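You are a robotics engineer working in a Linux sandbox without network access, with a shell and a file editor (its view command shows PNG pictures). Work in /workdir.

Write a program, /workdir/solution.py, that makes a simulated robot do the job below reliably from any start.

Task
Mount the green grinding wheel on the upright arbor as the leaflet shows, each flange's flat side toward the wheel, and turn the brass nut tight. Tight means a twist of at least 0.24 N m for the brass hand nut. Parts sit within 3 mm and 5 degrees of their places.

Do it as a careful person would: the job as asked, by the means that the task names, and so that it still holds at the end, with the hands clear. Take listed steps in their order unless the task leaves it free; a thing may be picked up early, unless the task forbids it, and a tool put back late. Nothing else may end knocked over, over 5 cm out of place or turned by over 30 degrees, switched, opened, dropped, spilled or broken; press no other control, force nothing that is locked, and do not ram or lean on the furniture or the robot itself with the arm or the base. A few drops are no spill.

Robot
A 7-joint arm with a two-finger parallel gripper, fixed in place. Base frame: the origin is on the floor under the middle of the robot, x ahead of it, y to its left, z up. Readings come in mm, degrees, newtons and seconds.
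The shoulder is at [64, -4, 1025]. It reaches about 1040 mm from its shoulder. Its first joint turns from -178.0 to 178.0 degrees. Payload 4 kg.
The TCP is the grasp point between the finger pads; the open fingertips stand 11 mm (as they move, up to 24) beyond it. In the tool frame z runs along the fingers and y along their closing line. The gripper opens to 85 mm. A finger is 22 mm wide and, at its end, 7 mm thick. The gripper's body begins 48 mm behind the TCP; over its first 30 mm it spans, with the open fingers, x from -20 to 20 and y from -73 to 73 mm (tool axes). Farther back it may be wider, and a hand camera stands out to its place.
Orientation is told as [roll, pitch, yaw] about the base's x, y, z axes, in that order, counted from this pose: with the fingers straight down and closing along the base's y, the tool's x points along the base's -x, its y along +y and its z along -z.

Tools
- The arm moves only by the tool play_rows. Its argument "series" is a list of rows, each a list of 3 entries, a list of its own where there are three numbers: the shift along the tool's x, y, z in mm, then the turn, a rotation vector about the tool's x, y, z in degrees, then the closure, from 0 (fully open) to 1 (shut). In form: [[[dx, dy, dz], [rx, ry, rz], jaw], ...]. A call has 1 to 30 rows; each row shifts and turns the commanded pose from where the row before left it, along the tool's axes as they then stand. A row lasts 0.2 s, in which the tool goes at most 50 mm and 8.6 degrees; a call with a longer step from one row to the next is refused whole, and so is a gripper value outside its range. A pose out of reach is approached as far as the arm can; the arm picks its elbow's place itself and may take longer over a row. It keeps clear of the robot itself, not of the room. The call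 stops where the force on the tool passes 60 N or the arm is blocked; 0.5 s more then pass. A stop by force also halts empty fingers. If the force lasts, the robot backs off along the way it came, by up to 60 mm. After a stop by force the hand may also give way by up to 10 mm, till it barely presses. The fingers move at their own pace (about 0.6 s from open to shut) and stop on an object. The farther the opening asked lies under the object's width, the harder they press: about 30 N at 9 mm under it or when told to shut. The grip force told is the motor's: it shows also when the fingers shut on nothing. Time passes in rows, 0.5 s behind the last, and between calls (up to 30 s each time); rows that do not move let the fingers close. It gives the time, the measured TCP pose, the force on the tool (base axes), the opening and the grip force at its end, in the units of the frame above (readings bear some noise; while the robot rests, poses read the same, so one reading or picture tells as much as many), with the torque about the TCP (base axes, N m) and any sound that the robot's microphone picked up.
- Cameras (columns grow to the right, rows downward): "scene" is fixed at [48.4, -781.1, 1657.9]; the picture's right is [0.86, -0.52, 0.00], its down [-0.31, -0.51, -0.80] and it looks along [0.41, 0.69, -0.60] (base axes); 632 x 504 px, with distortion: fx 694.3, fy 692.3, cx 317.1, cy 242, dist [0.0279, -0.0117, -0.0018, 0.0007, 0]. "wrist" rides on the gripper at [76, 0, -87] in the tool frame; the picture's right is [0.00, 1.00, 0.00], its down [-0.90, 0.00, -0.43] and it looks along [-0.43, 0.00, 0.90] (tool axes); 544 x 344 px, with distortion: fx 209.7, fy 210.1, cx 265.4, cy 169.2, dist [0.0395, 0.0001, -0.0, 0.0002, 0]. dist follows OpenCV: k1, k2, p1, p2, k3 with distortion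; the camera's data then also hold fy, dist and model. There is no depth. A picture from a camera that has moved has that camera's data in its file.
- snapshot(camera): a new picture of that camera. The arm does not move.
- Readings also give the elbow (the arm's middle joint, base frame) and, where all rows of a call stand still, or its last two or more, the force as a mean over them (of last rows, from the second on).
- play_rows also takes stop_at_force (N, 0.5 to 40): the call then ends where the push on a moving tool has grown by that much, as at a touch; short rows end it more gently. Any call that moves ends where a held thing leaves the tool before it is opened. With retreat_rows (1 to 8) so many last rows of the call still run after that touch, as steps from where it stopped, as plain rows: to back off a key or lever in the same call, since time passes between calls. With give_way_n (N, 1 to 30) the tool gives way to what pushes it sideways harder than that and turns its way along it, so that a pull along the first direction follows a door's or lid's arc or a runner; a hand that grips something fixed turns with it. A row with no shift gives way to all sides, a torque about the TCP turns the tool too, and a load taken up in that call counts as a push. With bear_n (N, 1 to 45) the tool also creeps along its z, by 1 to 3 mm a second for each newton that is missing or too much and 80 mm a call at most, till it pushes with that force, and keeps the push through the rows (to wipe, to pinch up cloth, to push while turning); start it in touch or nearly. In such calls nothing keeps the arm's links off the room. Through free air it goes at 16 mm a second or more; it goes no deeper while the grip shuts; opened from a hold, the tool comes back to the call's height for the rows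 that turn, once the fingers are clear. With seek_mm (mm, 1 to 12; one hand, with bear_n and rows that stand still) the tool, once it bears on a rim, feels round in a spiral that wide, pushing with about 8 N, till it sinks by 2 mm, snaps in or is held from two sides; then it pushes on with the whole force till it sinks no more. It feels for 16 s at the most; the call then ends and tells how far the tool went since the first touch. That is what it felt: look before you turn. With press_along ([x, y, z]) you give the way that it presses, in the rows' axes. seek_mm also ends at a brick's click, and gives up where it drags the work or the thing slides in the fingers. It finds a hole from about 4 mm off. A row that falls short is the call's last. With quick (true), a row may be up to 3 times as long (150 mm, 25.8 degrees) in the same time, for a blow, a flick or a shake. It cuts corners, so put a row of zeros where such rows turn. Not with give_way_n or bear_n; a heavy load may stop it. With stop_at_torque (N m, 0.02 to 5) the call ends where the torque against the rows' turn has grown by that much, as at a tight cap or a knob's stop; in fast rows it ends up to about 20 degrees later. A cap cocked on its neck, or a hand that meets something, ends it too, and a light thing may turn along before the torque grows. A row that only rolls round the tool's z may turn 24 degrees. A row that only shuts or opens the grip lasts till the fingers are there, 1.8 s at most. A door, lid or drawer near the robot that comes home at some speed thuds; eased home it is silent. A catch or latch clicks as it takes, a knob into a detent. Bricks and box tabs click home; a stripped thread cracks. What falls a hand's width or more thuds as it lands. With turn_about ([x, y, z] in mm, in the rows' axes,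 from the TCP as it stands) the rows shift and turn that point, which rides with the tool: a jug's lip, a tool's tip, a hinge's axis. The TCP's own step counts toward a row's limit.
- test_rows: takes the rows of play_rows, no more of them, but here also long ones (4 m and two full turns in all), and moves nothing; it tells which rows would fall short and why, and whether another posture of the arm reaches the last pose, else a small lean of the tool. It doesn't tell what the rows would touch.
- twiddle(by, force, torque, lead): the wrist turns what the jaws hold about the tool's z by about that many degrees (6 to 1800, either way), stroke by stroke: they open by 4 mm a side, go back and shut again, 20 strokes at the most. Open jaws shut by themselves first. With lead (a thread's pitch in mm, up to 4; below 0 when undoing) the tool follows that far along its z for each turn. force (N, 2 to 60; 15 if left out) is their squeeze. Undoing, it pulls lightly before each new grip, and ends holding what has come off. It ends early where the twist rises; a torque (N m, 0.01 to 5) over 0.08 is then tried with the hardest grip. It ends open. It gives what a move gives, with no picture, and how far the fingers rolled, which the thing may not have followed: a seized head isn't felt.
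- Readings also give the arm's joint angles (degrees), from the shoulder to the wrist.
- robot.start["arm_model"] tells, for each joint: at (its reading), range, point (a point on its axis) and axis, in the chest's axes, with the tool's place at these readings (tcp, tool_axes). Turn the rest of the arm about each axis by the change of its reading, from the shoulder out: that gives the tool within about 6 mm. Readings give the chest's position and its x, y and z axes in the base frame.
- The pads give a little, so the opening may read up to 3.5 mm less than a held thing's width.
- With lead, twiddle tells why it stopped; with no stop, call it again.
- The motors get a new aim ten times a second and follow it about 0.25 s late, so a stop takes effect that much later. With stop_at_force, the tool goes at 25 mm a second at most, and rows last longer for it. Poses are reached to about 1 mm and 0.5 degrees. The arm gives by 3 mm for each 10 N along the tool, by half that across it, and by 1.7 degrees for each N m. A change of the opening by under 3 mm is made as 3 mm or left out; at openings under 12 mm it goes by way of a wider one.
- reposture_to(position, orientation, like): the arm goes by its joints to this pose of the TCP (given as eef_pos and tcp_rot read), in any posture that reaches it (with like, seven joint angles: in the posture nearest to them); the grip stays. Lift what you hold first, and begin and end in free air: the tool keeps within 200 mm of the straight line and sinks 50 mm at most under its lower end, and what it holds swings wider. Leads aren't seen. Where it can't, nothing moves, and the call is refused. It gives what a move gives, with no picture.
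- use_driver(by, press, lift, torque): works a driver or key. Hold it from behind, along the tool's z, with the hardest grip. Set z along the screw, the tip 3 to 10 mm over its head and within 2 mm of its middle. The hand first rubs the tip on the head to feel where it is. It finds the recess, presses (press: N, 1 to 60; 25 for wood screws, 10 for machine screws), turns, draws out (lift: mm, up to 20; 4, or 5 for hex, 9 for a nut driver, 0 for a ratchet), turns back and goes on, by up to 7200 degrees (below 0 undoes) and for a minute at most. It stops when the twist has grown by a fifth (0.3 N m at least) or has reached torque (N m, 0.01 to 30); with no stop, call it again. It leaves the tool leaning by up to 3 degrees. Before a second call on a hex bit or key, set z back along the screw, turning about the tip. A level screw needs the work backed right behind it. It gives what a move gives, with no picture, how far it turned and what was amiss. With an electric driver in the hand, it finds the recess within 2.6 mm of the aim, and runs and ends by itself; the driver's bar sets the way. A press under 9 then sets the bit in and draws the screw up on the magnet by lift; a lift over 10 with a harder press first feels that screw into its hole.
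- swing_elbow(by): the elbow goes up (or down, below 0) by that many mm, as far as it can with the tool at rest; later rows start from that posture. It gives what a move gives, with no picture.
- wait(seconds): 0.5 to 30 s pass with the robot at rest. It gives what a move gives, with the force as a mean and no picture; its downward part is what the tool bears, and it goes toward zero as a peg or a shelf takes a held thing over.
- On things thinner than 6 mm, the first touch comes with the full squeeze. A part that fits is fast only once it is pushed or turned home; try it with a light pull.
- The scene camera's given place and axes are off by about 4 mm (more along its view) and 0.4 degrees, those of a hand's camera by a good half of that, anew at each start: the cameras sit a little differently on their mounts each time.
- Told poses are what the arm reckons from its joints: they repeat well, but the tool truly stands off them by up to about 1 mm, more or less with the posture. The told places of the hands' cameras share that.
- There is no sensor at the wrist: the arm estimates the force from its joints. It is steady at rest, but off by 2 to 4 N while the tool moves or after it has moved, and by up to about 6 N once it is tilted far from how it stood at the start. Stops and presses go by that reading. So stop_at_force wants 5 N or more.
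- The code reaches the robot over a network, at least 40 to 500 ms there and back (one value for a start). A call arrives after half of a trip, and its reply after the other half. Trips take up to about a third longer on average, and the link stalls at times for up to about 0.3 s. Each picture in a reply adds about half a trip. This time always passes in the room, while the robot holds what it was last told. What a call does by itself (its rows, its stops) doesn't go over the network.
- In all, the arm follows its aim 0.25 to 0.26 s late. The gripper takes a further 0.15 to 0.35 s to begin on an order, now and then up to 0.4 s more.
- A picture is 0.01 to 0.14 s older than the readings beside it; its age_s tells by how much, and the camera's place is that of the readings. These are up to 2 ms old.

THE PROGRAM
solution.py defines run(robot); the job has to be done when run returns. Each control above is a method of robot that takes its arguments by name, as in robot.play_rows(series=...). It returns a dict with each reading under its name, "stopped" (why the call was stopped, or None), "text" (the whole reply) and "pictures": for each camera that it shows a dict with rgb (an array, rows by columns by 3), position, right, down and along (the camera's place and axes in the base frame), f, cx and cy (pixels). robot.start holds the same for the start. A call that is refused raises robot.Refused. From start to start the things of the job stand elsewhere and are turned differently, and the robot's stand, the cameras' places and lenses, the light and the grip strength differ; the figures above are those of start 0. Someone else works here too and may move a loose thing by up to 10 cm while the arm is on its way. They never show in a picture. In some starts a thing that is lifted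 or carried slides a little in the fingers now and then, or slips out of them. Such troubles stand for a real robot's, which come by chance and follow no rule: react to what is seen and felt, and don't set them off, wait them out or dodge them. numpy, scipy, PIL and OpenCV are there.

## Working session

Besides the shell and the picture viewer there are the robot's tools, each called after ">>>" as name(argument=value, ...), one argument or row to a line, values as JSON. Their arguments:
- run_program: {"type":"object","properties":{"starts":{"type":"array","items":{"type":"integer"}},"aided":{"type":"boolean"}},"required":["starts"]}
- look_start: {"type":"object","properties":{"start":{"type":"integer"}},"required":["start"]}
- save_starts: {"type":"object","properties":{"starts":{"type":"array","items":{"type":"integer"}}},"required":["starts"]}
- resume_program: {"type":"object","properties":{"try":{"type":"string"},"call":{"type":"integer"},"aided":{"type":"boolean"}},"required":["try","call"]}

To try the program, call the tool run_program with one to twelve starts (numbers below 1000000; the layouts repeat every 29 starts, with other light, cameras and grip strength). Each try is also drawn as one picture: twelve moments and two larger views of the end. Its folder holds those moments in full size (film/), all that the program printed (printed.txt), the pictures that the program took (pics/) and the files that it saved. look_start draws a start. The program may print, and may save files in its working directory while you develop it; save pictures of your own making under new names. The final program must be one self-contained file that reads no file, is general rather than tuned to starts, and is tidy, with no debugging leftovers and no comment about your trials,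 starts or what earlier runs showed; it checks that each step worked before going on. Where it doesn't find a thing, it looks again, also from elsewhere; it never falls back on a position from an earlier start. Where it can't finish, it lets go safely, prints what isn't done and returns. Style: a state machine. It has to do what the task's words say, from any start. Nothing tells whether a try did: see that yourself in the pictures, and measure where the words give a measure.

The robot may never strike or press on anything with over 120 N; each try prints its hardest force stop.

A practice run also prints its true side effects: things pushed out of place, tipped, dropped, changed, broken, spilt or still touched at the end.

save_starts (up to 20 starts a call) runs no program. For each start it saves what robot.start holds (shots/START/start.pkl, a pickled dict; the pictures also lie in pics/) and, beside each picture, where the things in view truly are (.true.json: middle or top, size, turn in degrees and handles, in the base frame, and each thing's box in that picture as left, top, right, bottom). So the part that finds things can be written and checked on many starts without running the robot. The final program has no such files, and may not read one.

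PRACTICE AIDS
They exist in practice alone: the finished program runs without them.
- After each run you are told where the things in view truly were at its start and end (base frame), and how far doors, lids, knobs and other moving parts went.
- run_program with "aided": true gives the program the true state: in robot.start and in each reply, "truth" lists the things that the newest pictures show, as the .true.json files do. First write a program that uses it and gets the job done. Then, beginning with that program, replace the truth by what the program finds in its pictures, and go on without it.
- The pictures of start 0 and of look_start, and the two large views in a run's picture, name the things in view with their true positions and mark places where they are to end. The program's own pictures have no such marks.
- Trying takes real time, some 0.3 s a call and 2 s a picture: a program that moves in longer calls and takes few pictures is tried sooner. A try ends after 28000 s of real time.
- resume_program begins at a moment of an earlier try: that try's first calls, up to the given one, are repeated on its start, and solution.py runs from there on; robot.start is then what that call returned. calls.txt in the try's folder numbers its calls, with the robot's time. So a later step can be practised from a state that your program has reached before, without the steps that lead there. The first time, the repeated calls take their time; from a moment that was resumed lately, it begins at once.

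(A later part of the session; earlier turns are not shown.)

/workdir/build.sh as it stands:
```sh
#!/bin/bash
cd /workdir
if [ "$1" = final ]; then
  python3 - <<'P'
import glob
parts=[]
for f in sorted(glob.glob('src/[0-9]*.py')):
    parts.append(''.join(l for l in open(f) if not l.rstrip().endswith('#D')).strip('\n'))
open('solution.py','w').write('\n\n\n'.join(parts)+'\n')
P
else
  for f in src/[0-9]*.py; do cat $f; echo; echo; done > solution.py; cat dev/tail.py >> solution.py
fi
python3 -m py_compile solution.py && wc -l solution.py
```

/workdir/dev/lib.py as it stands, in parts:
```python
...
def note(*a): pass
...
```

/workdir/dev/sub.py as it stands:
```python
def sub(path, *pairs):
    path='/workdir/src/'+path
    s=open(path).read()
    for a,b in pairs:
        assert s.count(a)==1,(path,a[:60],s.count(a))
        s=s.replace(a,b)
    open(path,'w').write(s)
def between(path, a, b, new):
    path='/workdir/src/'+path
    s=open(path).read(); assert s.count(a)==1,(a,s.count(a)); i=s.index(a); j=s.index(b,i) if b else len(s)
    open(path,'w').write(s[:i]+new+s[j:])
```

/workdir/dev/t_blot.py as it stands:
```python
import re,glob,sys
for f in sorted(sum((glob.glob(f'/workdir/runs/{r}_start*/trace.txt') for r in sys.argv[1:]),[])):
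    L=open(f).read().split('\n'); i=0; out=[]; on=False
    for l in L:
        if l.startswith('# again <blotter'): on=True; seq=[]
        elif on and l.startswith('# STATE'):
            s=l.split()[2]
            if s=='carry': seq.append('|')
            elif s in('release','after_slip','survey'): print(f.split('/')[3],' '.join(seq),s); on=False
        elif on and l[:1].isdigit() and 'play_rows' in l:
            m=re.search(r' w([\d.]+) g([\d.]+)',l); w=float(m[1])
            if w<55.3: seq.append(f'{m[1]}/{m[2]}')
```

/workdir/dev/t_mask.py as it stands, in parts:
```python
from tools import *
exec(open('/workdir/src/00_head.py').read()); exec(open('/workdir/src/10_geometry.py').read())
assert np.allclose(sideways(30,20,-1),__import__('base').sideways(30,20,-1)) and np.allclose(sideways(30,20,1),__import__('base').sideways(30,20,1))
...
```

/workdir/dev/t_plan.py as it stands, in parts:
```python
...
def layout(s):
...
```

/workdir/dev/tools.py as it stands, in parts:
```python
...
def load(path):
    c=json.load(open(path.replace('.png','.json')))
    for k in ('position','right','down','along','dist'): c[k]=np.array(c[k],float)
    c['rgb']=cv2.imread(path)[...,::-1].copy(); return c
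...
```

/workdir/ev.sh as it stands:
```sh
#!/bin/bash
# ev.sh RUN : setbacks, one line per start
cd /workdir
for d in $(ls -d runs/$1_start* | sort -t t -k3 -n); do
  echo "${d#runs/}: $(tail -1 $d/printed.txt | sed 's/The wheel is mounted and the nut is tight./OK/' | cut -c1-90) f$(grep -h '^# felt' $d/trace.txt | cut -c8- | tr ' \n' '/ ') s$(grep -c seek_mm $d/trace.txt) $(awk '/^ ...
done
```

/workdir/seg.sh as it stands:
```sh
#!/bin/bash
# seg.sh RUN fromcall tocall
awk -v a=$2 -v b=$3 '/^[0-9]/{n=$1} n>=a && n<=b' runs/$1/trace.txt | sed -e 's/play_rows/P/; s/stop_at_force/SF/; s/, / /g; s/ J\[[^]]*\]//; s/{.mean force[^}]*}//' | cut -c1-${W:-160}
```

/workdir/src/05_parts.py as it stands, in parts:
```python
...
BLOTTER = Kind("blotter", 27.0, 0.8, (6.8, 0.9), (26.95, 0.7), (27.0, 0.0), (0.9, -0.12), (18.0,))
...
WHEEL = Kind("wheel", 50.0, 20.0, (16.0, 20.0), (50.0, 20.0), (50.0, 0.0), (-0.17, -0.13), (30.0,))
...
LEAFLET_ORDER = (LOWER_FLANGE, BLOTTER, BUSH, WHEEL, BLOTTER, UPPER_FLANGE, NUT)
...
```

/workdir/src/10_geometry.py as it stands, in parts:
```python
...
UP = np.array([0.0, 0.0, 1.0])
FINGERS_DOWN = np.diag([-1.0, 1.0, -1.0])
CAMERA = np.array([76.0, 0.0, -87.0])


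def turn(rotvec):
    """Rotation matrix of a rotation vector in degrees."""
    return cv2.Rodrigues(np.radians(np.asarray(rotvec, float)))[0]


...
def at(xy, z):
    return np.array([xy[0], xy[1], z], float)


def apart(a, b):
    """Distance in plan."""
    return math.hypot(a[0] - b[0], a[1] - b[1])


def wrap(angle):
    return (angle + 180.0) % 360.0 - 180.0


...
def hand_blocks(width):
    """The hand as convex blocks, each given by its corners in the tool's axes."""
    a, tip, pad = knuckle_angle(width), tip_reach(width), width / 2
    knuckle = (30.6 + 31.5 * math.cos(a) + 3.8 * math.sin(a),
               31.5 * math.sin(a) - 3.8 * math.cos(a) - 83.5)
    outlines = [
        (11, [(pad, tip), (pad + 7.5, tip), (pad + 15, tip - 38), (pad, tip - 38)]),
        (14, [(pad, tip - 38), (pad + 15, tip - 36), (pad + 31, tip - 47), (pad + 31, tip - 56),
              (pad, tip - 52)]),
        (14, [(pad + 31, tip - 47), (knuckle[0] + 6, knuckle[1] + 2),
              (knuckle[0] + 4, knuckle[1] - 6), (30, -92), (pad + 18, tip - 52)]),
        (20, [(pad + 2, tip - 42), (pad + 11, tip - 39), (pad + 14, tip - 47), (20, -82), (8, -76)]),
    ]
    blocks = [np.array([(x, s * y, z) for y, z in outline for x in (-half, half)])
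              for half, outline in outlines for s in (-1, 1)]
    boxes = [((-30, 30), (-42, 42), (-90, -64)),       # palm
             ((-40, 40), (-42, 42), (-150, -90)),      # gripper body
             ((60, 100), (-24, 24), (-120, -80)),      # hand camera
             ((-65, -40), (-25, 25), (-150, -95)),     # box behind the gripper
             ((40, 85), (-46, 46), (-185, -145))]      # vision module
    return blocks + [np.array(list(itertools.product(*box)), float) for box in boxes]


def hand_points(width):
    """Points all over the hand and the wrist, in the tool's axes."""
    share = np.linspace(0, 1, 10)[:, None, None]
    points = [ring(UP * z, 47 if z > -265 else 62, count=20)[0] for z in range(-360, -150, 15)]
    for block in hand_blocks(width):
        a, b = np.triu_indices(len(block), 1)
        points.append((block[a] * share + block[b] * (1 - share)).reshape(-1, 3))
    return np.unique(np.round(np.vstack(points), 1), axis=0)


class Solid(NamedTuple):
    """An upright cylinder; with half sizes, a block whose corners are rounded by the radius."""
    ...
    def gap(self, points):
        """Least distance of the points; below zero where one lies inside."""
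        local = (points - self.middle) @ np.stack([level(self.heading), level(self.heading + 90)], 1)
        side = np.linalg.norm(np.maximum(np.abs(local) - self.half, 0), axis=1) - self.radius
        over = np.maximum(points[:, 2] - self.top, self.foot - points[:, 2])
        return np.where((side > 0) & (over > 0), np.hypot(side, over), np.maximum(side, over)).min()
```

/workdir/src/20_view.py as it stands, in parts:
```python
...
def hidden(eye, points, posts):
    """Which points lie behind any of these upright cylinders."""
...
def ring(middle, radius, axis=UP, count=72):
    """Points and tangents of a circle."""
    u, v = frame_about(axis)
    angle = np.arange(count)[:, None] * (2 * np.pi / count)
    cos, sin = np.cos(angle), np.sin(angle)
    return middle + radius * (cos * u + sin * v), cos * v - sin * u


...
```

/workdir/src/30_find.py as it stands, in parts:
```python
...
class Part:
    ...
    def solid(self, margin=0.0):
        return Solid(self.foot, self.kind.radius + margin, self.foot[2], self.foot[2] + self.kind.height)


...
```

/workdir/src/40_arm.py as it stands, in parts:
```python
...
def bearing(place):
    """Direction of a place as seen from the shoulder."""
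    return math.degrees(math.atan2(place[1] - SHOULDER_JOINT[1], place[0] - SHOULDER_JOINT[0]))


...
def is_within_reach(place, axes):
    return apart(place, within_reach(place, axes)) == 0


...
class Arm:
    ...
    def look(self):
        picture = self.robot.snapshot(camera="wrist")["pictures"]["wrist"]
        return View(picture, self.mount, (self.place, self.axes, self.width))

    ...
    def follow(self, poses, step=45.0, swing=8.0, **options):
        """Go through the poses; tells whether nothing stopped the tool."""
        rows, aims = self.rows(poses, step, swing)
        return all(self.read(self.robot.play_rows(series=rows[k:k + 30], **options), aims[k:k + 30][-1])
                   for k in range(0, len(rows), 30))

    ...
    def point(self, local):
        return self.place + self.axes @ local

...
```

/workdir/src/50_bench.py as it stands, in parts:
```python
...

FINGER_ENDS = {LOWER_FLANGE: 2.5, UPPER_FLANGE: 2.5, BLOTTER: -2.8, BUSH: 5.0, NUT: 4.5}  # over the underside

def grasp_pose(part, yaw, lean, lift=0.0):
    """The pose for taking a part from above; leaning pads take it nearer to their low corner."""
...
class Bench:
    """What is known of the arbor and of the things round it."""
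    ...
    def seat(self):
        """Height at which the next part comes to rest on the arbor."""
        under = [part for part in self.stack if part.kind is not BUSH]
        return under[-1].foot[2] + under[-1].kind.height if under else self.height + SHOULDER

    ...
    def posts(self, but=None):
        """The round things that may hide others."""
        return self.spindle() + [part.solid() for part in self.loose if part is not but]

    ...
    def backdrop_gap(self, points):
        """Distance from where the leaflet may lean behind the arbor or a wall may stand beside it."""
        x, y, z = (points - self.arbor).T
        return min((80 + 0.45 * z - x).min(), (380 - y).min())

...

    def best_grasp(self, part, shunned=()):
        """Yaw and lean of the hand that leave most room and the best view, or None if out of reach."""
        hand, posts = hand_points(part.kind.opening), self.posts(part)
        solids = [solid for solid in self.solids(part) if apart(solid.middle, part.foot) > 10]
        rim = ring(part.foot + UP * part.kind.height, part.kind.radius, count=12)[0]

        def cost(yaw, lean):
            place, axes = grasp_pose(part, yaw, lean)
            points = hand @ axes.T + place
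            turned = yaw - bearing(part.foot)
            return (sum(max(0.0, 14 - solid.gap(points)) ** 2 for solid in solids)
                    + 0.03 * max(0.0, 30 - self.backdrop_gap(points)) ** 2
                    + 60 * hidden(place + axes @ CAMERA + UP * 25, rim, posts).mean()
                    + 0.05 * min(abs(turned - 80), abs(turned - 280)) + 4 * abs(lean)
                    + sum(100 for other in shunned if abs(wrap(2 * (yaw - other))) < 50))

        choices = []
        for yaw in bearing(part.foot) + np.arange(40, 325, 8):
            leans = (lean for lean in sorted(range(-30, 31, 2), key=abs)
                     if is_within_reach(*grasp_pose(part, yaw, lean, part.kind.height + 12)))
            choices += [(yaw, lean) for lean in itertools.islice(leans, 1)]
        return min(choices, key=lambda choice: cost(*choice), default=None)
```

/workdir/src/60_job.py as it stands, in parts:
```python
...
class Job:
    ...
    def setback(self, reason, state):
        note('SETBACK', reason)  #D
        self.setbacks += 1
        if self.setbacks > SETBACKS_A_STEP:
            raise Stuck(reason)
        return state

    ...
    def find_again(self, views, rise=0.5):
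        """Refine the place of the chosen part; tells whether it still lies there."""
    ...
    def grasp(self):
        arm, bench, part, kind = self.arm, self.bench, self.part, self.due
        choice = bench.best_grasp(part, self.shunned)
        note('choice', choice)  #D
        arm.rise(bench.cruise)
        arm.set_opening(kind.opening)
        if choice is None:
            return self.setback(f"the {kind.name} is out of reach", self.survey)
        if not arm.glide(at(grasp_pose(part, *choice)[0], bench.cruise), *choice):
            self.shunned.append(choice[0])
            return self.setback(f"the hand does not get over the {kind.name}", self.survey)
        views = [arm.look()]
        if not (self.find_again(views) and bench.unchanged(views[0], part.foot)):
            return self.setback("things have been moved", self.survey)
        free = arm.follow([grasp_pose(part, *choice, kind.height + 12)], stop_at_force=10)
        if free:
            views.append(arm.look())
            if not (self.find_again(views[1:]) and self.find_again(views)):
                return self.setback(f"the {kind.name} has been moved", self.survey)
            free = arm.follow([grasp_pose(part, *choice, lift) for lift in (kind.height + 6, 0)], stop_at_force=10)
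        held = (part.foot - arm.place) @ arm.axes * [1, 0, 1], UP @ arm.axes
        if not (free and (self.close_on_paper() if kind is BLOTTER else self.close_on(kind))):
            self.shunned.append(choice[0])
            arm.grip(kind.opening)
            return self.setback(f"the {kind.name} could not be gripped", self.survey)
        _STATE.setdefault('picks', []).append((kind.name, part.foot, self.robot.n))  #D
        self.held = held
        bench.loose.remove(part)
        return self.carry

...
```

>>> run_program(
  starts=[9,11,12,16,18,20,21,22,23,25,26,28],
  aided=true,
)

```text
start 9: the program ran to its end; ended at 629 s after 247 calls; force stops 0; side effects: none; picture: runs/018_start9/film.png
truly, at the start (base frame, mm): wheel flange middle [635.0, 428.0, 746.0], turned -107.0 degrees; paper blotter middle [457.0, 331.0, 758.0], turned -82.0 degrees; reducing bush middle [668.0, 10.0, 749.0], turned 137.0 degrees; green grinding wheel middle [613.0, 110.0, 780.0], turned -103.0 degrees; paper blotter middle [469.0, 242.0, 758.0], turned -82.0 degrees; wheel flange middle [462.0, 478.0, 747.0], turned 102.0 degrees; brass hand nut middle [492.0, 119.0, 748.0], turned -40.0 degrees; orange scrap tray middle [570.0, -125.0, 755.0], turned 0.0 degrees; clamp plate middle [475.0, -275.0, 744.0], turned -90.0 degrees; round wooden prop middle [613.0, 110.0, 755.0], turned -103.0 degrees
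truly, at the end (base frame, mm): paper blotter middle [635.0, 231.0, 824.0], turned -105.0 degrees; green grinding wheel middle [635.0, 230.0, 814.0], turned -119.0 degrees; wheel flange middle [635.0, 230.0, 831.0], turned 61.0 degrees; brass hand nut middle [635.0, 230.0, 846.0], turned -71.0 degrees; blotter rest middle [463.0, 286.0, 751.0], turned -82.0 degrees; round wooden prop middle [614.0, 110.0, 755.0], turned -103.0 degrees
The wheel is mounted and the nut is tight.

start 11: the program ran to its end; ended at 630 s after 279 calls; force stops 0; side effects: none; picture: runs/018_start11/film.png
truly, at the start (base frame, mm): wheel flange middle [684.0, 332.0, 746.0], turned -61.0 degrees; paper blotter middle [562.0, 222.0, 758.0], turned -87.0 degrees; reducing bush middle [752.0, -49.0, 749.0], turned 172.0 degrees; green grinding wheel middle [641.0, 1.0, 780.0], turned -87.0 degrees; paper blotter middle [568.0, 132.0, 758.0], turned -87.0 degrees; wheel flange middle [643.0, 424.0, 747.0], turned 146.0 degrees; brass hand nut middle [657.0, 131.0, 748.0], turned 124.0 degrees; blotter rest middle [565.0, 177.0, 751.0], turned -87.0 degrees
truly, at the end (base frame, mm): paper blotter middle [735.0, 131.0, 824.0], turned -102.0 degrees; reducing bush middle [735.0, 130.0, 813.0], turned -173.0 degrees; green grinding wheel middle [735.0, 130.0, 814.0], turned -86.0 degrees; wheel flange middle [735.0, 130.0, 831.0], turned 161.0 degrees; brass hand nut middle [657.0, 131.0, 748.0], turned 124.0 degrees; blotter rest middle [565.0, 177.0, 751.0], turned -87.0 degrees; round wooden prop middle [641.0, 1.0, 755.0], turned -87.0 degrees; arbor leaflet middle [996.0, 77.0, 873.0], turned -110.0 degrees; orange scrap tray middle [670.0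, -225.0, 755.0], turned 0.0 degrees
Stopped: the nut has been moved. Not mounted: nut.

start 12: the program ran to its end; ended at 538 s after 212 calls; force stops 0; side effects: none; picture: runs/018_start12/film.png
truly, at the start (base frame, mm): wheel flange middle [618.0, 363.0, 746.0], turned -103.0 degrees; paper blotter middle [575.0, 198.0, 758.0], turned -105.0 degrees; reducing bush middle [687.0, -33.0, 749.0], turned 60.0 degrees; green grinding wheel middle [577.0, -20.0, 780.0], turned -78.0 degrees; paper blotter middle [552.0, 111.0, 758.0], turned -105.0 degrees; wheel flange middle [661.0, 282.0, 747.0], turned -108.0 degrees; brass hand nut middle [780.0, 24.0, 748.0], turned -66.0 degrees; blotter rest middle [563.0, 154.0, 751.0], turned -105.0 degrees
truly, at the end (base frame, mm): paper blotter middle [735.0, 130.0, 824.0], turned -108.0 degrees; green grinding wheel middle [735.0, 130.0, 814.0], turned -83.0 degrees; wheel flange middle [735.0, 130.0, 831.0], turned -123.0 degrees; brass hand nut middle [735.0, 130.0, 846.0], turned -112.0 degrees; blotter rest middle [563.0, 154.0, 751.0], turned -105.0 degrees; round wooden prop middle [577.0, -20.0, 755.0], turned -78.0 degrees
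The wheel is mounted and the nut is tight.

start 16: the program ran to its end; ended at 916 s after 402 calls; force stops 0; side effects: none; picture: runs/018_start16/film.png
truly, at the start (base frame, mm): wheel flange middle [594.0, 448.0, 746.0], turned -77.0 degrees; paper blotter middle [524.0, 325.0, 758.0], turned -84.0 degrees; reducing bush middle [546.0, -68.0, 749.0], turned 126.0 degrees; green grinding wheel middle [567.0, 29.0, 780.0], turned -88.0 degrees; paper blotter middle [533.0, 235.0, 758.0], turned -84.0 degrees; wheel flange middle [680.0, 318.0, 747.0], turned -130.0 degrees; brass hand nut middle [470.0, 113.0, 748.0], turned -3.0 degrees; clamp plate middle [525.0, -325.0, 744.0], turned -90.0 degrees; orange scrap tray middle [620.0, -175.0, 755.0], turned 0.0 degrees; round wooden prop middle [567.0, 29.0, 755.0], turned -88.0 degrees
truly, at the end (base frame, mm): reducing bush middle [685.0, 180.0, 813.0], turned -67.0 degrees; green grinding wheel middle [684.0, 180.0, 814.0], turned -54.0 degrees; paper blotter middle [745.0, 211.0, 750.0], turned -132.0 degrees; wheel flange middle [680.0, 318.0, 747.0], turned -130.0 degrees; brass hand nut middle [470.0, 113.0, 748.0], turned -3.0 degrees; round wooden prop middle [567.0, 29.0, 755.0], turned -88.0 degrees; orange scrap tray middle [620.0, -175.0, 755.0], turned 0.0 degrees; arbor leaflet middle [864.0, 199.0, 873.0], turned -95.0 degrees; blotter rest middle [516.0, 288.0, 751.0], turned -86.0 degrees
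Stopped: the blotter is not to be seen. Not mounted: blotter, upper flange, nut.

start 18: the program ran to its end; ended at 596 s after 224 calls; force stops 0; side effects: none; picture: runs/018_start18/film.png
truly, at the start (base frame, mm): wheel flange middle [520.0, 454.0, 746.0], turned -77.0 degrees; paper blotter middle [607.0, 324.0, 758.0], turned -103.0 degrees; reducing bush middle [610.0, 146.0, 749.0], turned 159.0 degrees; green grinding wheel middle [596.0, 2.0, 780.0], turned -95.0 degrees; paper blotter middle [586.0, 236.0, 758.0], turned -103.0 degrees; wheel flange middle [676.0, 435.0, 747.0], turned -130.0 degrees; brass hand nut middle [694.0, 74.0, 748.0], turned 169.0 degrees; blotter rest middle [596.0, 280.0, 751.0], turned -103.0 degrees
truly, at the end (base frame, mm): paper blotter middle [685.0, 230.0, 824.0], turned -107.0 degrees; green grinding wheel middle [685.0, 230.0, 814.0], turned 0.0 degrees; wheel flange middle [685.0, 230.0, 831.0], turned 123.0 degrees; brass hand nut middle [685.0, 230.0, 846.0], turned 155.0 degrees; blotter rest middle [596.0, 280.0, 751.0], turned -103.0 degrees; round wooden prop middle [596.0, 2.0, 755.0], turned -95.0 degrees; arbor leaflet middle [912.0, 220.0, 873.0], turned -89.0 degrees
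The wheel is mounted and the nut is tight.

start 20: the program ran to its end; ended at 601 s after 211 calls; force stops 0; side effects: none; picture: runs/018_start20/film.png
truly, at the start (base frame, mm): wheel flange middle [694.0, 349.0, 746.0], turned -77.0 degrees; paper blotter middle [577.0, 300.0, 758.0], turned -106.0 degrees; reducing bush middle [567.0, -25.0, 749.0], turned -116.0 degrees; green grinding wheel middle [688.0, -61.0, 780.0], turned -115.0 degrees; paper blotter middle [551.0, 214.0, 758.0], turned -106.0 degrees; wheel flange middle [745.0, 271.0, 747.0], turned 74.0 degrees; brass hand nut middle [508.0, -132.0, 748.0], turned 96.0 degrees; blotter rest middle [564.0, 257.0, 751.0], turned -106.0 degrees
truly, at the end (base frame, mm): paper blotter middle [685.0, 130.0, 824.0], turned -105.0 degrees; green grinding wheel middle [684.0, 129.0, 814.0], turned -106.0 degrees; wheel flange middle [685.0, 130.0, 831.0], turned -179.0 degrees; brass hand nut middle [685.0, 130.0, 846.0], turned -128.0 degrees; blotter rest middle [564.0, 257.0, 751.0], turned -106.0 degrees; round wooden prop middle [687.0, -61.0, 755.0], turned -115.0 degrees
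The wheel is mounted and the nut is tight.

start 21: the program ran to its end; ended at 634 s after 211 calls; force stops 0; side effects: none; picture: runs/018_start21/film.png
truly, at the start (base frame, mm): wheel flange middle [635.0, 480.0, 746.0], turned -101.0 degrees; paper blotter middle [496.0, 323.0, 758.0], turned -94.0 degrees; reducing bush middle [611.0, -17.0, 749.0], turned 97.0 degrees; green grinding wheel middle [544.0, 7.0, 780.0], turned -83.0 degrees; paper blotter middle [490.0, 233.0, 758.0], turned -94.0 degrees; wheel flange middle [598.0, 329.0, 747.0], turned 70.0 degrees; brass hand nut middle [646.0, 103.0, 748.0], turned 36.0 degrees; round wooden prop middle [544.0, 7.0, 755.0], turned -83.0 degrees; orange scrap tray middle [570.0, -125.0, 755.0], turned 0.0 degrees; clamp plate middle [475.0, -275.0, 744.0], turned -90.0 degrees
truly, at the end (base frame, mm): paper blotter middle [635.0, 230.0, 824.0], turned -105.0 degrees; green grinding wheel middle [634.0, 230.0, 814.0], turned -68.0 degrees; wheel flange middle [635.0, 230.0, 831.0], turned -144.0 degrees; brass hand nut middle [635.0, 230.0, 846.0], turned 12.0 degrees; blotter rest middle [492.0, 278.0, 751.0], turned -94.0 degrees; round wooden prop middle [544.0, 7.0, 755.0], turned -83.0 degrees; arbor leaflet middle [873.0, 297.0, 873.0], turned -70.0 degrees
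The wheel is mounted and the nut is tight.

start 22: the program ran to its end; ended at 617 s after 246 calls; force stops 0; side effects: none; picture: runs/018_start22/film.png
truly, at the start (base frame, mm): wheel flange middle [591.0, 435.0, 746.0], turned -100.0 degrees; paper blotter middle [457.0, 237.0, 758.0], turned -88.0 degrees; reducing bush middle [583.0, 289.0, 749.0], turned -126.0 degrees; green grinding wheel middle [543.0, 16.0, 780.0], turned -65.0 degrees; paper blotter middle [460.0, 147.0, 758.0], turned -88.0 degrees; wheel flange middle [612.0, 358.0, 747.0], turned -159.0 degrees; brass hand nut middle [526.0, 377.0, 748.0], turned 8.0 degrees
truly, at the end (base frame, mm): paper blotter middle [635.0, 180.0, 824.0], turned -102.0 degrees; green grinding wheel middle [635.0, 180.0, 814.0], turned -69.0 degrees; wheel flange middle [635.0, 180.0, 831.0], turned 174.0 degrees; brass hand nut middle [635.0, 180.0, 846.0], turned -45.0 degrees; blotter rest middle [459.0, 192.0, 751.0], turned -88.0 degrees; round wooden prop middle [543.0, 16.0, 755.0], turned -65.0 degrees; arbor leaflet middle [813.0, 196.0, 873.0], turned -79.0 degrees
The wheel is mounted and the nut is tight.

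start 23: the program ran to its end; ended at 615 s after 233 calls; force stops 0; side effects: none; picture: runs/018_start23/film.png
truly, at the start (base frame, mm): wheel flange middle [584.0, 250.0, 746.0], turned -94.0 degrees; paper blotter middle [538.0, 10.0, 758.0], turned -97.0 degrees; reducing bush middle [620.0, -68.0, 749.0], turned -162.0 degrees; green grinding wheel middle [680.0, -175.0, 780.0], turned -106.0 degrees; paper blotter middle [527.0, -79.0, 758.0], turned -97.0 degrees; wheel flange middle [748.0, 170.0, 747.0], turned 74.0 degrees; brass hand nut middle [541.0, -206.0, 748.0], turned 171.0 degrees; blotter rest middle [533.0, -34.0, 751.0], turned -97.0 degrees
truly, at the end (base frame, mm): paper blotter middle [685.0, 29.0, 824.0], turned -80.0 degrees; green grinding wheel middle [686.0, 30.0, 814.0], turned -91.0 degrees; wheel flange middle [685.0, 30.0, 831.0], turned -170.0 degrees; brass hand nut middle [685.0, 30.0, 846.0], turned -56.0 degrees; blotter rest middle [533.0, -34.0, 751.0], turned -97.0 degrees; round wooden prop middle [680.0, -175.0, 755.0], turned -106.0 degrees
The wheel is mounted and the nut is tight.

start 25: the program ran to its end; ended at 575 s after 200 calls; force stops 0; side effects: none; picture: runs/018_start25/film.png
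truly, at the start (base frame, mm): wheel flange middle [500.0, 277.0, 746.0], turned -72.0 degrees; paper blotter middle [463.0, 97.0, 758.0], turned -97.0 degrees; reducing bush middle [651.0, 147.0, 749.0], turned -141.0 degrees; green grinding wheel middle [566.0, -181.0, 780.0], turned -56.0 degrees; paper blotter middle [452.0, 8.0, 758.0], turned -97.0 degrees; wheel flange middle [665.0, 230.0, 747.0], turned -78.0 degrees; brass hand nut middle [618.0, -59.0, 748.0], turned 42.0 degrees; blotter rest middle [457.0, 52.0, 751.0], turned -97.0 degrees
truly, at the end (base frame, mm): paper blotter middle [635.0, 30.0, 824.0], turned -102.0 degrees; green grinding wheel middle [635.0, 29.0, 814.0], turned -41.0 degrees; wheel flange middle [635.0, 30.0, 831.0], turned 31.0 degrees; brass hand nut middle [635.0, 30.0, 846.0], turned 23.0 degrees; blotter rest middle [457.0, 52.0, 751.0], turned -97.0 degrees; round wooden prop middle [566.0, -181.0, 755.0], turned -56.0 degrees
The wheel is mounted and the nut is tight.

start 26: the program ran to its end; ended at 621 s after 213 calls; force stops 0; side effects: none; picture: runs/018_start26/film.png
truly, at the start (base frame, mm): 
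truly, at the end (base frame, mm): paper blotter middle [585.0, 130.0, 824.0], turned -82.0 degrees; green grinding wheel middle [585.0, 130.0, 814.0], turned -51.0 degrees; wheel flange middle [585.0, 130.0, 831.0], turned 76.0 degrees; brass hand nut middle [585.0, 130.0, 846.0], turned 179.0 degrees; blotter rest middle [438.0, 141.0, 751.0], turned -65.0 degrees; round wooden prop middle [582.0, -34.0, 755.0], turned -65.0 degrees; arbor leaflet middle [815.0, 86.0, 873.0], turned -99.0 degrees
The wheel is mounted and the nut is tight.

start 28: the program ran to its end; ended at 562 s after 215 calls; force stops 0; side effects: none; picture: runs/018_start28/film.png
truly, at the start (base frame, mm): wheel flange middle [540.0, 359.0, 746.0], turned -112.0 degrees; paper blotter middle [510.0, 273.0, 758.0], turned -93.0 degrees; reducing bush middle [425.0, 214.0, 749.0], turned -117.0 degrees; green grinding wheel middle [538.0, 27.0, 780.0], turned -108.0 degrees; paper blotter middle [506.0, 183.0, 758.0], turned -93.0 degrees; wheel flange middle [497.0, 442.0, 747.0], turned 156.0 degrees; brass hand nut middle [692.0, 325.0, 748.0], turned 106.0 degrees; blotter rest middle [508.0, 228.0, 751.0], turned -93.0 degrees; round wooden prop middle [538.0, 27.0, 755.0], turned -108.0 degrees
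truly, at the end (base frame, mm): paper blotter middle [635.0, 180.0, 824.0], turned -106.0 degrees; green grinding wheel middle [635.0, 180.0, 814.0], turned -109.0 degrees; wheel flange middle [635.0, 180.0, 831.0], turned 120.0 degrees; brass hand nut middle [635.0, 180.0, 846.0], turned -173.0 degrees; blotter rest middle [508.0, 228.0, 751.0], turned -93.0 degrees; round wooden prop middle [539.0, 28.0, 755.0], turned -108.0 degrees
The wheel is mounted and the nut is tight.
```

```bash
cd /workdir; W=420 ./ev.sh 018; grep -h -E '^# (again <nut|choice)' runs/018_start11/trace.txt | tail -22 | head -12; python3 dev/t_blot.py 018 | cut -c1-150 | grep -v 'release$'; grep -h truth runs/018_start16/trace.txt | grep -E 'blotter|green' 
```

```text
018_start9: OK f3/4  s1 [69 blotter could not be gripped]
018_start11: Stopped: the nut has been moved. Not mounted: nut. f s1 [159 nut has been moved][174 nut has been moved][189 nut has been moved][204 nut has been moved][219 nut has been moved][234 nut has been moved][249 nut has been moved][264 nut has been moved][279 nut has been moved]
018_start12: OK f3/4  s1 
018_start16: Stopped: the blotter is not to be seen. Not mounted: blotter, upper flange, nut. f s1 [68 blotter has slipped][73 blotter is not on the arbor][109 blotter could not be gripped][218 blotter could not be gripped][249 blotter could not be gripped][288 blotter could not be gripped][303 blotter could not be gripped][340 blotter could not be gripped][351 blotter is not to be seen][381 blotter could not be gripped][392 blotter is not to be seen][402 blotter is not to be seen]
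018_start18: OK f2/7  s1 
018_start20: OK f2/4  s0 
018_start21: OK f5/4  s0 
018_start22: OK f5/4  s0 [32 lower flange has slipped][37 lower flange is not on the arbor][168 upper flange has slipped][173 upper flange is not on the arbor]
018_start23: OK f4/4  s1 [78 bush has slipped][82 bush is not on the arbor]
018_start25: OK f4/4  s0 
018_start26: OK f4/4  s0 [29 lower flange has been moved]
018_start28: OK f4/4  s0 
# again <nut [657.25 131.84 740.71] q0.00> [0.00 0.00 0.00]
# choice (188.37 0)
# again <nut [657.51 131.73 740.70] q0.85> [0.27 0.74 -0.02]
# again <nut [657.51 131.73 740.70] q0.00> [0.00 0.00 0.00]
# choice (188.43 0)
# again <nut [657.64 131.66 740.70] q0.85> [0.63 0.06 -0.01]
# again <nut [657.64 131.66 740.70] q0.00> [0.00 0.00 0.00]
# choice (188.44 0)
# again <nut [656.78 131.76 740.52] q0.85> [-0.28 0.04 -0.20]
# again <nut [656.78 131.76 740.52] q0.00> [0.00 0.00 0.00]
# choice (188.38 0)
# again <nut [657.34 131.56 740.77] q0.84> [0.00 0.42 0.05]
018_start16 53.9/0.0 52.8/0.1 52.1/0.1 52.1/0.0 52.1/0.1 51.1/0.2 51.1/2.5 51.1/2.4 | 51.1/2.6 51.1/2.0 50.0/0.0 after_slip
018_start16 53.2/0.1 53.2/0.1 52.8/1.0 52.5/1.0 51.4/0.0 52.1/1.5 51.4/0.0 51.1/1.2 50.8/1.5 50.0/0.0 53.9/0.1 53.9/0.2 survey
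018_start16 53.2/0.2 53.2/0.0 52.5/0.6 52.5/0.0 52.5/1.4 52.5/2.0 | 52.5/2.0 52.5/2.6 52.5/2.4 52.5/1.7 52.5/2.5 52.5/1.9 52.5/2.4 52.5/1.5 52.5/1.8 r
018_start16 53.5/0.0 53.5/0.1 52.5/0.0 51.4/0.6 52.1/0.4 51.1/0.7 50.4/0.6 54.2/0.2 survey
018_start16 53.2/0.0 53.2/0.2 52.5/0.1 51.4/0.1 51.4/0.0 50.8/1.1 54.9/0.1 51.1/0.3 54.2/0.0 survey
018_start16 53.5/0.5 52.8/1.2 52.8/1.5 52.1/0.1 52.8/1.8 52.1/0.1 52.1/1.3 51.1/0.1 51.4/1.2 54.2/0.2 50.8/0.9 50.4/0.1 54.9/0.8 54.9/0.2 survey
018_start16  survey
018_start16 53.5/0.9 52.8/0.9 52.8/0.1 52.8/0.1 52.1/0.9 51.4/0.8 51.1/0.0 51.4/1.5 51.1/0.1 50.4/1.0 54.2/0.0 survey
018_start16 53.5/0.3 52.5/0.1 52.5/0.1 51.4/0.0 51.4/0.1 50.8/0.1 54.9/0.1 50.8/0.1 54.9/0.1 survey
018_start9 53.2/0.0 53.2/0.1 52.4/0.2 52.4/0.0 51.7/1.3 51.3/0.0 55.1/0.0 55.1/0.1 51.7/0.3 51.3/1.9 50.5/0.0 54.3/0.0 54.3/0.0 survey
    truth paper blotter [524.0, 325.0, 758.0] tilt 0
    truth green grinding wheel [567.0, 29.0, 780.0] tilt 0
    truth paper blotter [533.0, 235.0, 758.0] tilt 0
    truth blotter rest [528.0, 280.0, 751.0] tilt 0
    truth paper blotter [738.0, 215.0, 753.0] tilt 0
    truth paper blotter [526.0, 326.0, 758.0] tilt 0
    truth paper blotter [684.0, 179.0, 871.0] tilt 0
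    truth paper blotter [685.0, 180.0, 803.0] tilt 0
    truth green grinding wheel [665.0, 147.0, 890.0] tilt 1
    truth green grinding wheel [683.0, 177.0, 889.0] tilt 0
    truth green grinding wheel [684.0, 180.0, 847.0] tilt 0
    truth green grinding wheel [685.0, 180.0, 814.0] tilt 0
    truth blotter rest [516.0, 288.0, 751.0] tilt 0
    truth paper blotter [739.0, 214.0, 752.0] tilt 0
    truth paper blotter [744.0, 212.0, 751.0] tilt 23
    truth paper blotter [745.0, 211.0, 750.0] tilt 23
```

View /workdir/runs/018_start16/film.png

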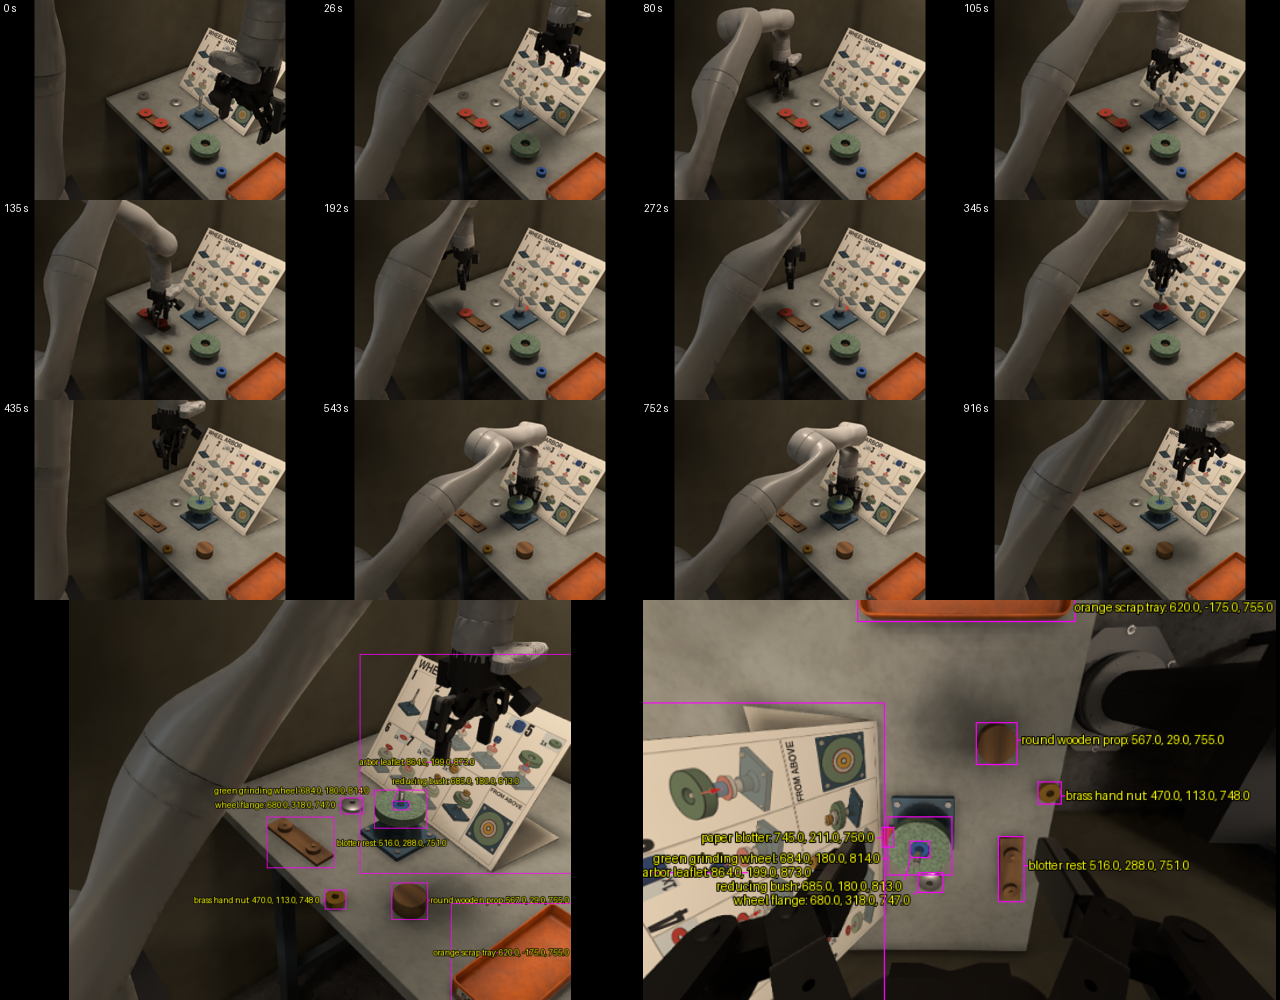

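```bash
cd /workdir && W=130 ./seg.sh 018_start16 46 48; W=130 ./seg.sh 018_start16 63 68;  for r in 018_start22 018_start23; do grep -B3 -A14 'SETBACK.*slipped' runs/$r/trace.txt | grep -E 'truth|stopped|SETBACK' | sed -e 's/play_rows/P/; s/, / /g; s/ J\[[^]]*\]//' | cut -c1-170; grep -h 'truth.*\(flange\|bush\)' runs/$r/trace.txt | tr -d '\n' | sed 's/ *truth//g'; echo; done; python3 - <<'P'
import pickle
d=pickle.load(open('/workdir/shots/3/start.pkl','rb'))
print([j['range'] for j in d['arm_model']['joints']] if 'joints' in d['arm_model'] else d['arm_model'])
P
```

```text
46 P 4  t107.0 p[533.7 235.6 907.7] r[-0.2 0.1 106.4] F[-1.4 -1.5 -1.6] w66.1 g0.0 
47 snap wrist
# again <blotter [533.09 234.81 759.93] q0.92> [-1.07 0.04 -0.06]
# tint blotter [1.02 -0.17]
48 P 3 {'SF': 10} t113.7 p[533.2 234.4 789.8] r[0.1 0.0 106.3] F[-2.2 -0.8 -1.4] w66.1 g0.0 
63 P 2  t135.9 p[533.6 234.7 778.5] r[0.1 0.0 106.3] F[-0.3 -1.4 -1.4] w51.1 g2.5 
64 P 1  t137.0 p[533.4 235.2 784.3] r[0.1 0.0 106.3] F[-0.1 0.3 -2.9] w51.1 g2.4 
# STATE carry
65 P 7  t139.1 p[533.2 234.6 908.5] r[0.0 0.0 106.3] F[-1.0 1.0 -1.9] w51.1 g2.6 
66 P 6  t141.2 p[685.5 180.3 908.0] r[0.2 0.1 90.1] F[-1.7 -1.6 -1.2] w51.1 g2.0 
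# STATE align
67 P 1  t142.2 p[684.4 180.0 891.9] r[-0.1 0.0 90.2] F[-1.3 -0.2 -3.3] w50.0 g0.0 
68 snap wrist
    truth paper blotter [738.0 215.0 753.0] tilt 0
# held blotter ([0.19 0.58 -0.05 0.05 -0.01] 0.18) ([7.04 -0.22 -1.03 4.12 0.01] 0.30)
# SETBACK the blotter has slipped
# STATE after_slip
# STATE inspect
32 P 8  t66.0 p[592.1 432.3 831.1] r[0.0 0.2 119.1] F[0.9 0.2 -1.5] w40.0 g0.0 {'stopped': 'stopped in row 4: the held thing left the tool; the commanded pose is now the 
# SETBACK the lower flange has slipped
# SETBACK the lower flange is not on the arbor
168 P 8  t303.8 p[611.8 356.9 890.6] r[-0.1 0.0 112.9] F[1.7 0.2 -1.9] w40.3 g0.0 {'stopped': 'stopped in row 8: the held thing left the tool; the commanded pose is now t
# SETBACK the upper flange has slipped
# SETBACK the upper flange is not on the arbor
 wheel flange [591.0, 435.0, 746.0] tilt 180 reducing bush [583.0, 289.0, 749.0] tilt 0 wheel flange [612.0, 358.0, 747.0] tilt 0 wheel flange [635.0, 180.0, 878.0] tilt 180 wheel flange [635.0, 179.0, 796.0] tilt 180 reducing bush [635.0, 177.0, 880.0] tilt 0 reducing bush [635.0, 179.0, 813.0] tilt 0 wheel flange [636.0, 179.0, 877.0] tilt 0 wheel flange [635.0, 180.0, 831.0] tilt 0
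78 P 4  t133.9 p[664.3 -0.7 908.3] r[0.0 0.5 84.4] F[0.8 1.1 -1.6] w20.8 g0.1 {'stopped': 'stopped in row 3: the held thing left the tool; the commanded pose is now the m
# SETBACK the bush has slipped
    truth reducing bush [631.0 -78.0 749.0] tilt 0
# SETBACK the bush is not on the arbor
 wheel flange [584.0, 250.0, 746.0] tilt 180 reducing bush [620.0, -68.0, 749.0] tilt 0 wheel flange [748.0, 170.0, 747.0] tilt 0 wheel flange [686.0, 30.0, 878.0] tilt 180 wheel flange [685.0, 29.0, 796.0] tilt 180 reducing bush [631.0, -78.0, 749.0] tilt 0 reducing bush [685.0, 29.0, 881.0] tilt 0 reducing bush [685.0, 30.0, 813.0] tilt 0 wheel flange [685.0, 30.0, 831.0] tilt 0
{'at': [-41.12, 25.04, -68.93, 85.09, 23.32, 85.81, 152.28], 'range': [[-175.0, 175.0], [-126.0, 126.0], [-175.0, 175.0], [2.0, 145.0], [-175.0, 175.0], [-117.0, 117.0], [-175.0, 175.0]], 'point': [[60.0, 0.0, -128.4], [56.5, -4.1, 0.0], [119.3, -67.4, 190.6], [183.9, -120.7, 383.7], [365.4, -18.9, 370.8], [458.9, 30.4, 363.0], [458.6, 30.5, 195.5]], 'axis': [[0.0, 0.0, 1.0], [0.6576, 0.7533, 0.0], [-0.3188, 0.2783, -0.906], [-0.4006, 0.8268, 0.3949], [-0.8831, -0.4632, 0.0741], [-0.4645, 0.8856, 0.0001], [0.0009, 0.0003, 1.0]], 'slides': [False, False, False, False, False, False, False], 'tcp': [458.5, 30.4, 53.5], 'tool_axes': [[-1.0, 0.0007, 0.0009], [0.0007, 1.0, -0.0003], [-0.0009, -0.0003, -1.0]]}
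```

```bash
cd /workdir/dev && python3 - <<'P'
from sub import *
sub('50_bench.py',('BLOTTER: -2.8','BLOTTER: -6.0'))
between('50_bench.py','    def best_grasp(',None,'''    def is_hidden(self, part, eye):
        """The share of a part's rim that other things hide."""
        rim = ring(part.foot + part.axis * part.kind.height, part.kind.radius, part.axis, 12)[0]
        return hidden(eye, rim, self.posts(part)).mean()

    def best_grasp(self, part, shunned=()):
        """Yaw and lean of the hand that leave most room and the best view, or None if there is no way."""
        hand = hand_points(part.kind.opening)
        solids = [solid for solid in self.solids(part) if 10 < apart(solid.middle, part.foot) < 250]

        def cost(turned, lean):
            yaw = bearing(part.foot) + turned
            if not is_within_reach(*grasp_pose(part, yaw, lean, part.kind.height + 12)):
                return math.inf
            place, axes = grasp_pose(part, yaw, lean)
            points = hand @ axes.T + place
            gaps = np.array([solid.gap(points) for solid in solids] + [14])
            return (np.sum(np.maximum(14 - gaps, 0) ** 2) + 1000 * max(0.0, 2 - gaps.min())
                    + 0.03 * max(0.0, 30 - self.backdrop_gap(points)) ** 2
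                    + 100 * self.is_hidden(part, place + axes @ CAMERA + UP * 25)
                    + 0.05 * min(abs(turned - 80), abs(turned - 280)) + max(0, abs(turned - 180) - 140)
                    + 4 * abs(lean) + sum(100 for other in shunned if abs(wrap(yaw - other)) < 25))

        total, turned, lean = min((cost(turned, lean), turned, lean) for turned in range(12, 349, 8)
                                  for lean in (0, 3, 6, 10, 15, 20, 25, 30, -5, -10, -20))
        note('grasp cost', total, turned, lean)  #D
        return (bearing(part.foot) + turned, lean) if total < 3000 else None
''')
sub('10_geometry.py',
('''        points.append((block[a] * share + block[b] * (1 - share)).reshape(-1, 3))
''','''        points.append((block[a] * share + block[b] * (1 - share)).reshape(-1, 3))
    for (x0, x1), (y0, y1), (_, z) in HAND_BOXES:
        points.append(np.mgrid[x0:x1:8, y0:y1:8, z:z + 1].reshape(3, -1).T)
'''),
('''    boxes = [((-30, 30), (-42, 42), (-90, -64)),       # palm
             ((-40, 40), (-42, 42), (-150, -90)),      # gripper body
             ((60, 100), (-24, 24), (-120, -80)),      # hand camera
             ((-65, -40), (-25, 25), (-150, -95)),     # box behind the gripper
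             ((40, 85), (-46, 46), (-185, -145))]      # vision module
''',''),
('for box in boxes]','for box in HAND_BOXES]'),
('''CAMERA = np.array([76.0, 0.0, -87.0])
''','''CAMERA = np.array([76.0, 0.0, -87.0])
HAND_BOXES = (((-30, 30), (-42, 42), (-90, -64)),       # palm
              ((-40, 40), (-42, 42), (-150, -90)),      # gripper body
              ((60, 100), (-24, 24), (-120, -80)),      # hand camera
              ((-65, -40), (-25, 25), (-150, -95)),     # box behind the gripper
              ((40, 85), (-46, 46), (-185, -145)))      # vision module
'''))
sub('60_job.py',
('''        if free:
            views.append(arm.look())
            if not (self.find_again(views[1:]) and self.find_again(views)):
                return self.setback(f"the {kind.name} has been moved", self.survey)
            free = arm.follow([grasp_pose(part, *choice, lift) for lift in (kind.height + 6, 0)], stop_at_force=10)
''','''        if free and bench.is_hidden(part, arm.point(CAMERA)) < 0.5:
            views.append(arm.look())
            if not (self.find_again(views[1:]) and self.find_again(views)):
                self.shunned.append(choice[0])
                return self.setback(f"the {kind.name} has been moved", self.survey)
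        free = free and arm.follow([grasp_pose(part, *choice, lift) for lift in (kind.height + 6, 0)],
                                   stop_at_force=10)
'''),
('f"the {kind.name} is out of reach", self.survey)','f"the hand has no way to the {kind.name}", self.survey)'),
)
P
cat > t_grasp.py <<'E'
from t_plan import *
import builtins
g=globals(); 
import lib
rec=[]
lib.note=lambda *a: rec.append(a)
for s in range(29):
    if s==26: continue
    A,P=layout(s); b=Bench(A,0,None); b.loose=P[:]; out=''
    pegs=[p.foot for p in P if p.kind is BLOTTER]
    if len(pegs)==2:
        along=pegs[1]-pegs[0]; b.stands['rest']=[Solid(peg,20,740,peg[2]) for peg in pegs]+[Solid(pegs[0]+along/2,1,740,746,(79,21),math.degrees(math.atan2(along[1],along[0])))]
    t=time.time()
    for k in LEAFLET_ORDER:
        p=next((p for p in b.loose if p.kind is k),None)
        if p:
            if k is WHEEL: b.stands['prop']=[Solid(p.foot,30,740,770)]
            else:
                c=b.best_grasp(p); out+=' %s %.0f/%d/%d'%(k.name[:2],*rec[-1][1:])
            b.loose.remove(p)
        b.stack.append(Part(k,at(A,b.seat()),UP))
    print(s,out,'%.1fs'%(time.time()-t))
E
python3 t_grasp.py | tail -28
```

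```text
0  lo 0/76/0 bl 0/76/0 bu 0/276/0 bl 1/268/0 up 0/76/0 nu 0/76/0 14.7s
1  lo 0/76/0 bl 0/76/0 bu 1/52/0 bl 0/84/0 up 0/76/0 nu 0/276/0 13.4s
2  lo 0/76/0 bl 1/52/0 bu 0/284/0 bl 1/68/0 up 0/76/0 nu 68/324/0 11.4s
3  lo 0/76/0 bl 0/76/0 bu 2/84/0 bl 1/92/0 up 0/76/0 nu 0/76/0 13.3s
4  lo 0/76/0 bl 1/68/0 bu 0/84/0 bl 0/76/0 up 0/76/0 nu 0/76/0 13.1s
5  lo 0/76/0 bl 1/68/0 bu 0/76/0 bl 0/76/0 up 0/76/0 nu 0/76/0 11.7s
6  lo 0/76/0 bl 1/68/0 bu 0/76/0 bl 0/76/0 up 3/316/0 nu 0/76/0 12.7s
7  lo 0/76/0 bl 3/44/0 bu 0/76/0 bl 2/44/0 up 0/76/0 nu 0/76/0 15.7s
8  lo 0/76/0 bl 0/76/0 bu 92/180/-10 bl 0/84/0 up 0/76/0 nu 0/76/0 10.1s
9  lo 13/108/3 bl 1/60/0 bu 4/316/0 bl 1/68/0 up 0/76/0 nu 0/76/0 12.6s
10  lo 0/76/0 bl 0/276/0 bu 0/76/0 bl 28/52/0 up 0/284/0 nu 0/76/0 16.2s
11  lo 0/76/0 bl 1/68/0 bu 0/76/0 bl 0/76/0 up 20/148/3 nu 67/348/-5 9.4s
12  lo 0/76/0 bl 1/52/0 bu 1/308/0 bl 1/60/0 up 0/76/0 nu 31/124/3 10.6s
13  lo 0/76/0 bl 1/60/0 bu 0/76/0 bl 1/68/0 up 0/76/0 nu 0/76/0 13.5s
14  lo 0/76/0 bl 1/60/0 bu 0/84/0 bl 1/68/0 up 0/76/0 nu 0/76/0 12.4s
15  lo 4/108/0 bl 0/76/0 bu 0/76/0 bl 0/276/0 up 0/76/0 nu 132/348/0 13.6s
16  lo 0/76/0 bl 1/60/0 bu 0/76/0 bl 1/68/0 up 0/76/0 nu 0/76/0 11.0s
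17  lo 0/76/0 bl 0/84/0 bu 0/76/0 bl 0/276/0 up 0/76/0 nu 0/76/0 13.0s
18  lo 0/76/0 bl 2/44/0 bu 0/76/0 bl 28/308/0 up 43/140/10 nu 0/76/0 10.8s
19  lo 0/76/0 bl 1/76/0 bu 0/76/0 bl 29/316/0 up 0/76/0 nu 0/76/0 11.5s
20  lo 15/228/3 bl 2/44/0 bu 0/76/0 bl 1/52/0 up 51/332/-5 nu 0/76/0 9.1s
21  lo 42/44/-10 bl 1/52/0 bu 54/164/-10 bl 1/60/0 up 0/276/0 nu 0/76/0 12.2s
22  lo 0/76/0 bl 1/60/0 bu 0/84/0 bl 1/76/0 up 0/76/0 nu 0/76/0 12.9s
23  lo 0/76/0 bl 0/84/0 bu 0/76/0 bl 0/276/0 up 43/332/0 nu 0/76/0 12.1s
24  lo 20/100/0 bl 1/60/0 bu 119/348/0 bl 1/68/0 up 9/100/0 nu 129/12/0 13.0s
25  lo 0/76/0 bl 1/68/0 bu 0/276/0 bl 0/84/0 up 2/316/0 nu 1/84/0 13.5s
27  lo 0/76/0 bl 0/76/0 bu 108/332/-20 bl 1/268/0 up 15/92/0 nu 0/76/0 11.3s
28  lo 0/76/0 bl 1/60/0 bu 0/76/0 bl 2/68/0 up 0/76/0 nu 18/324/0 11.1s
```

```bash
cd /workdir && ./build.sh
```

```text
1373 solution.py
```

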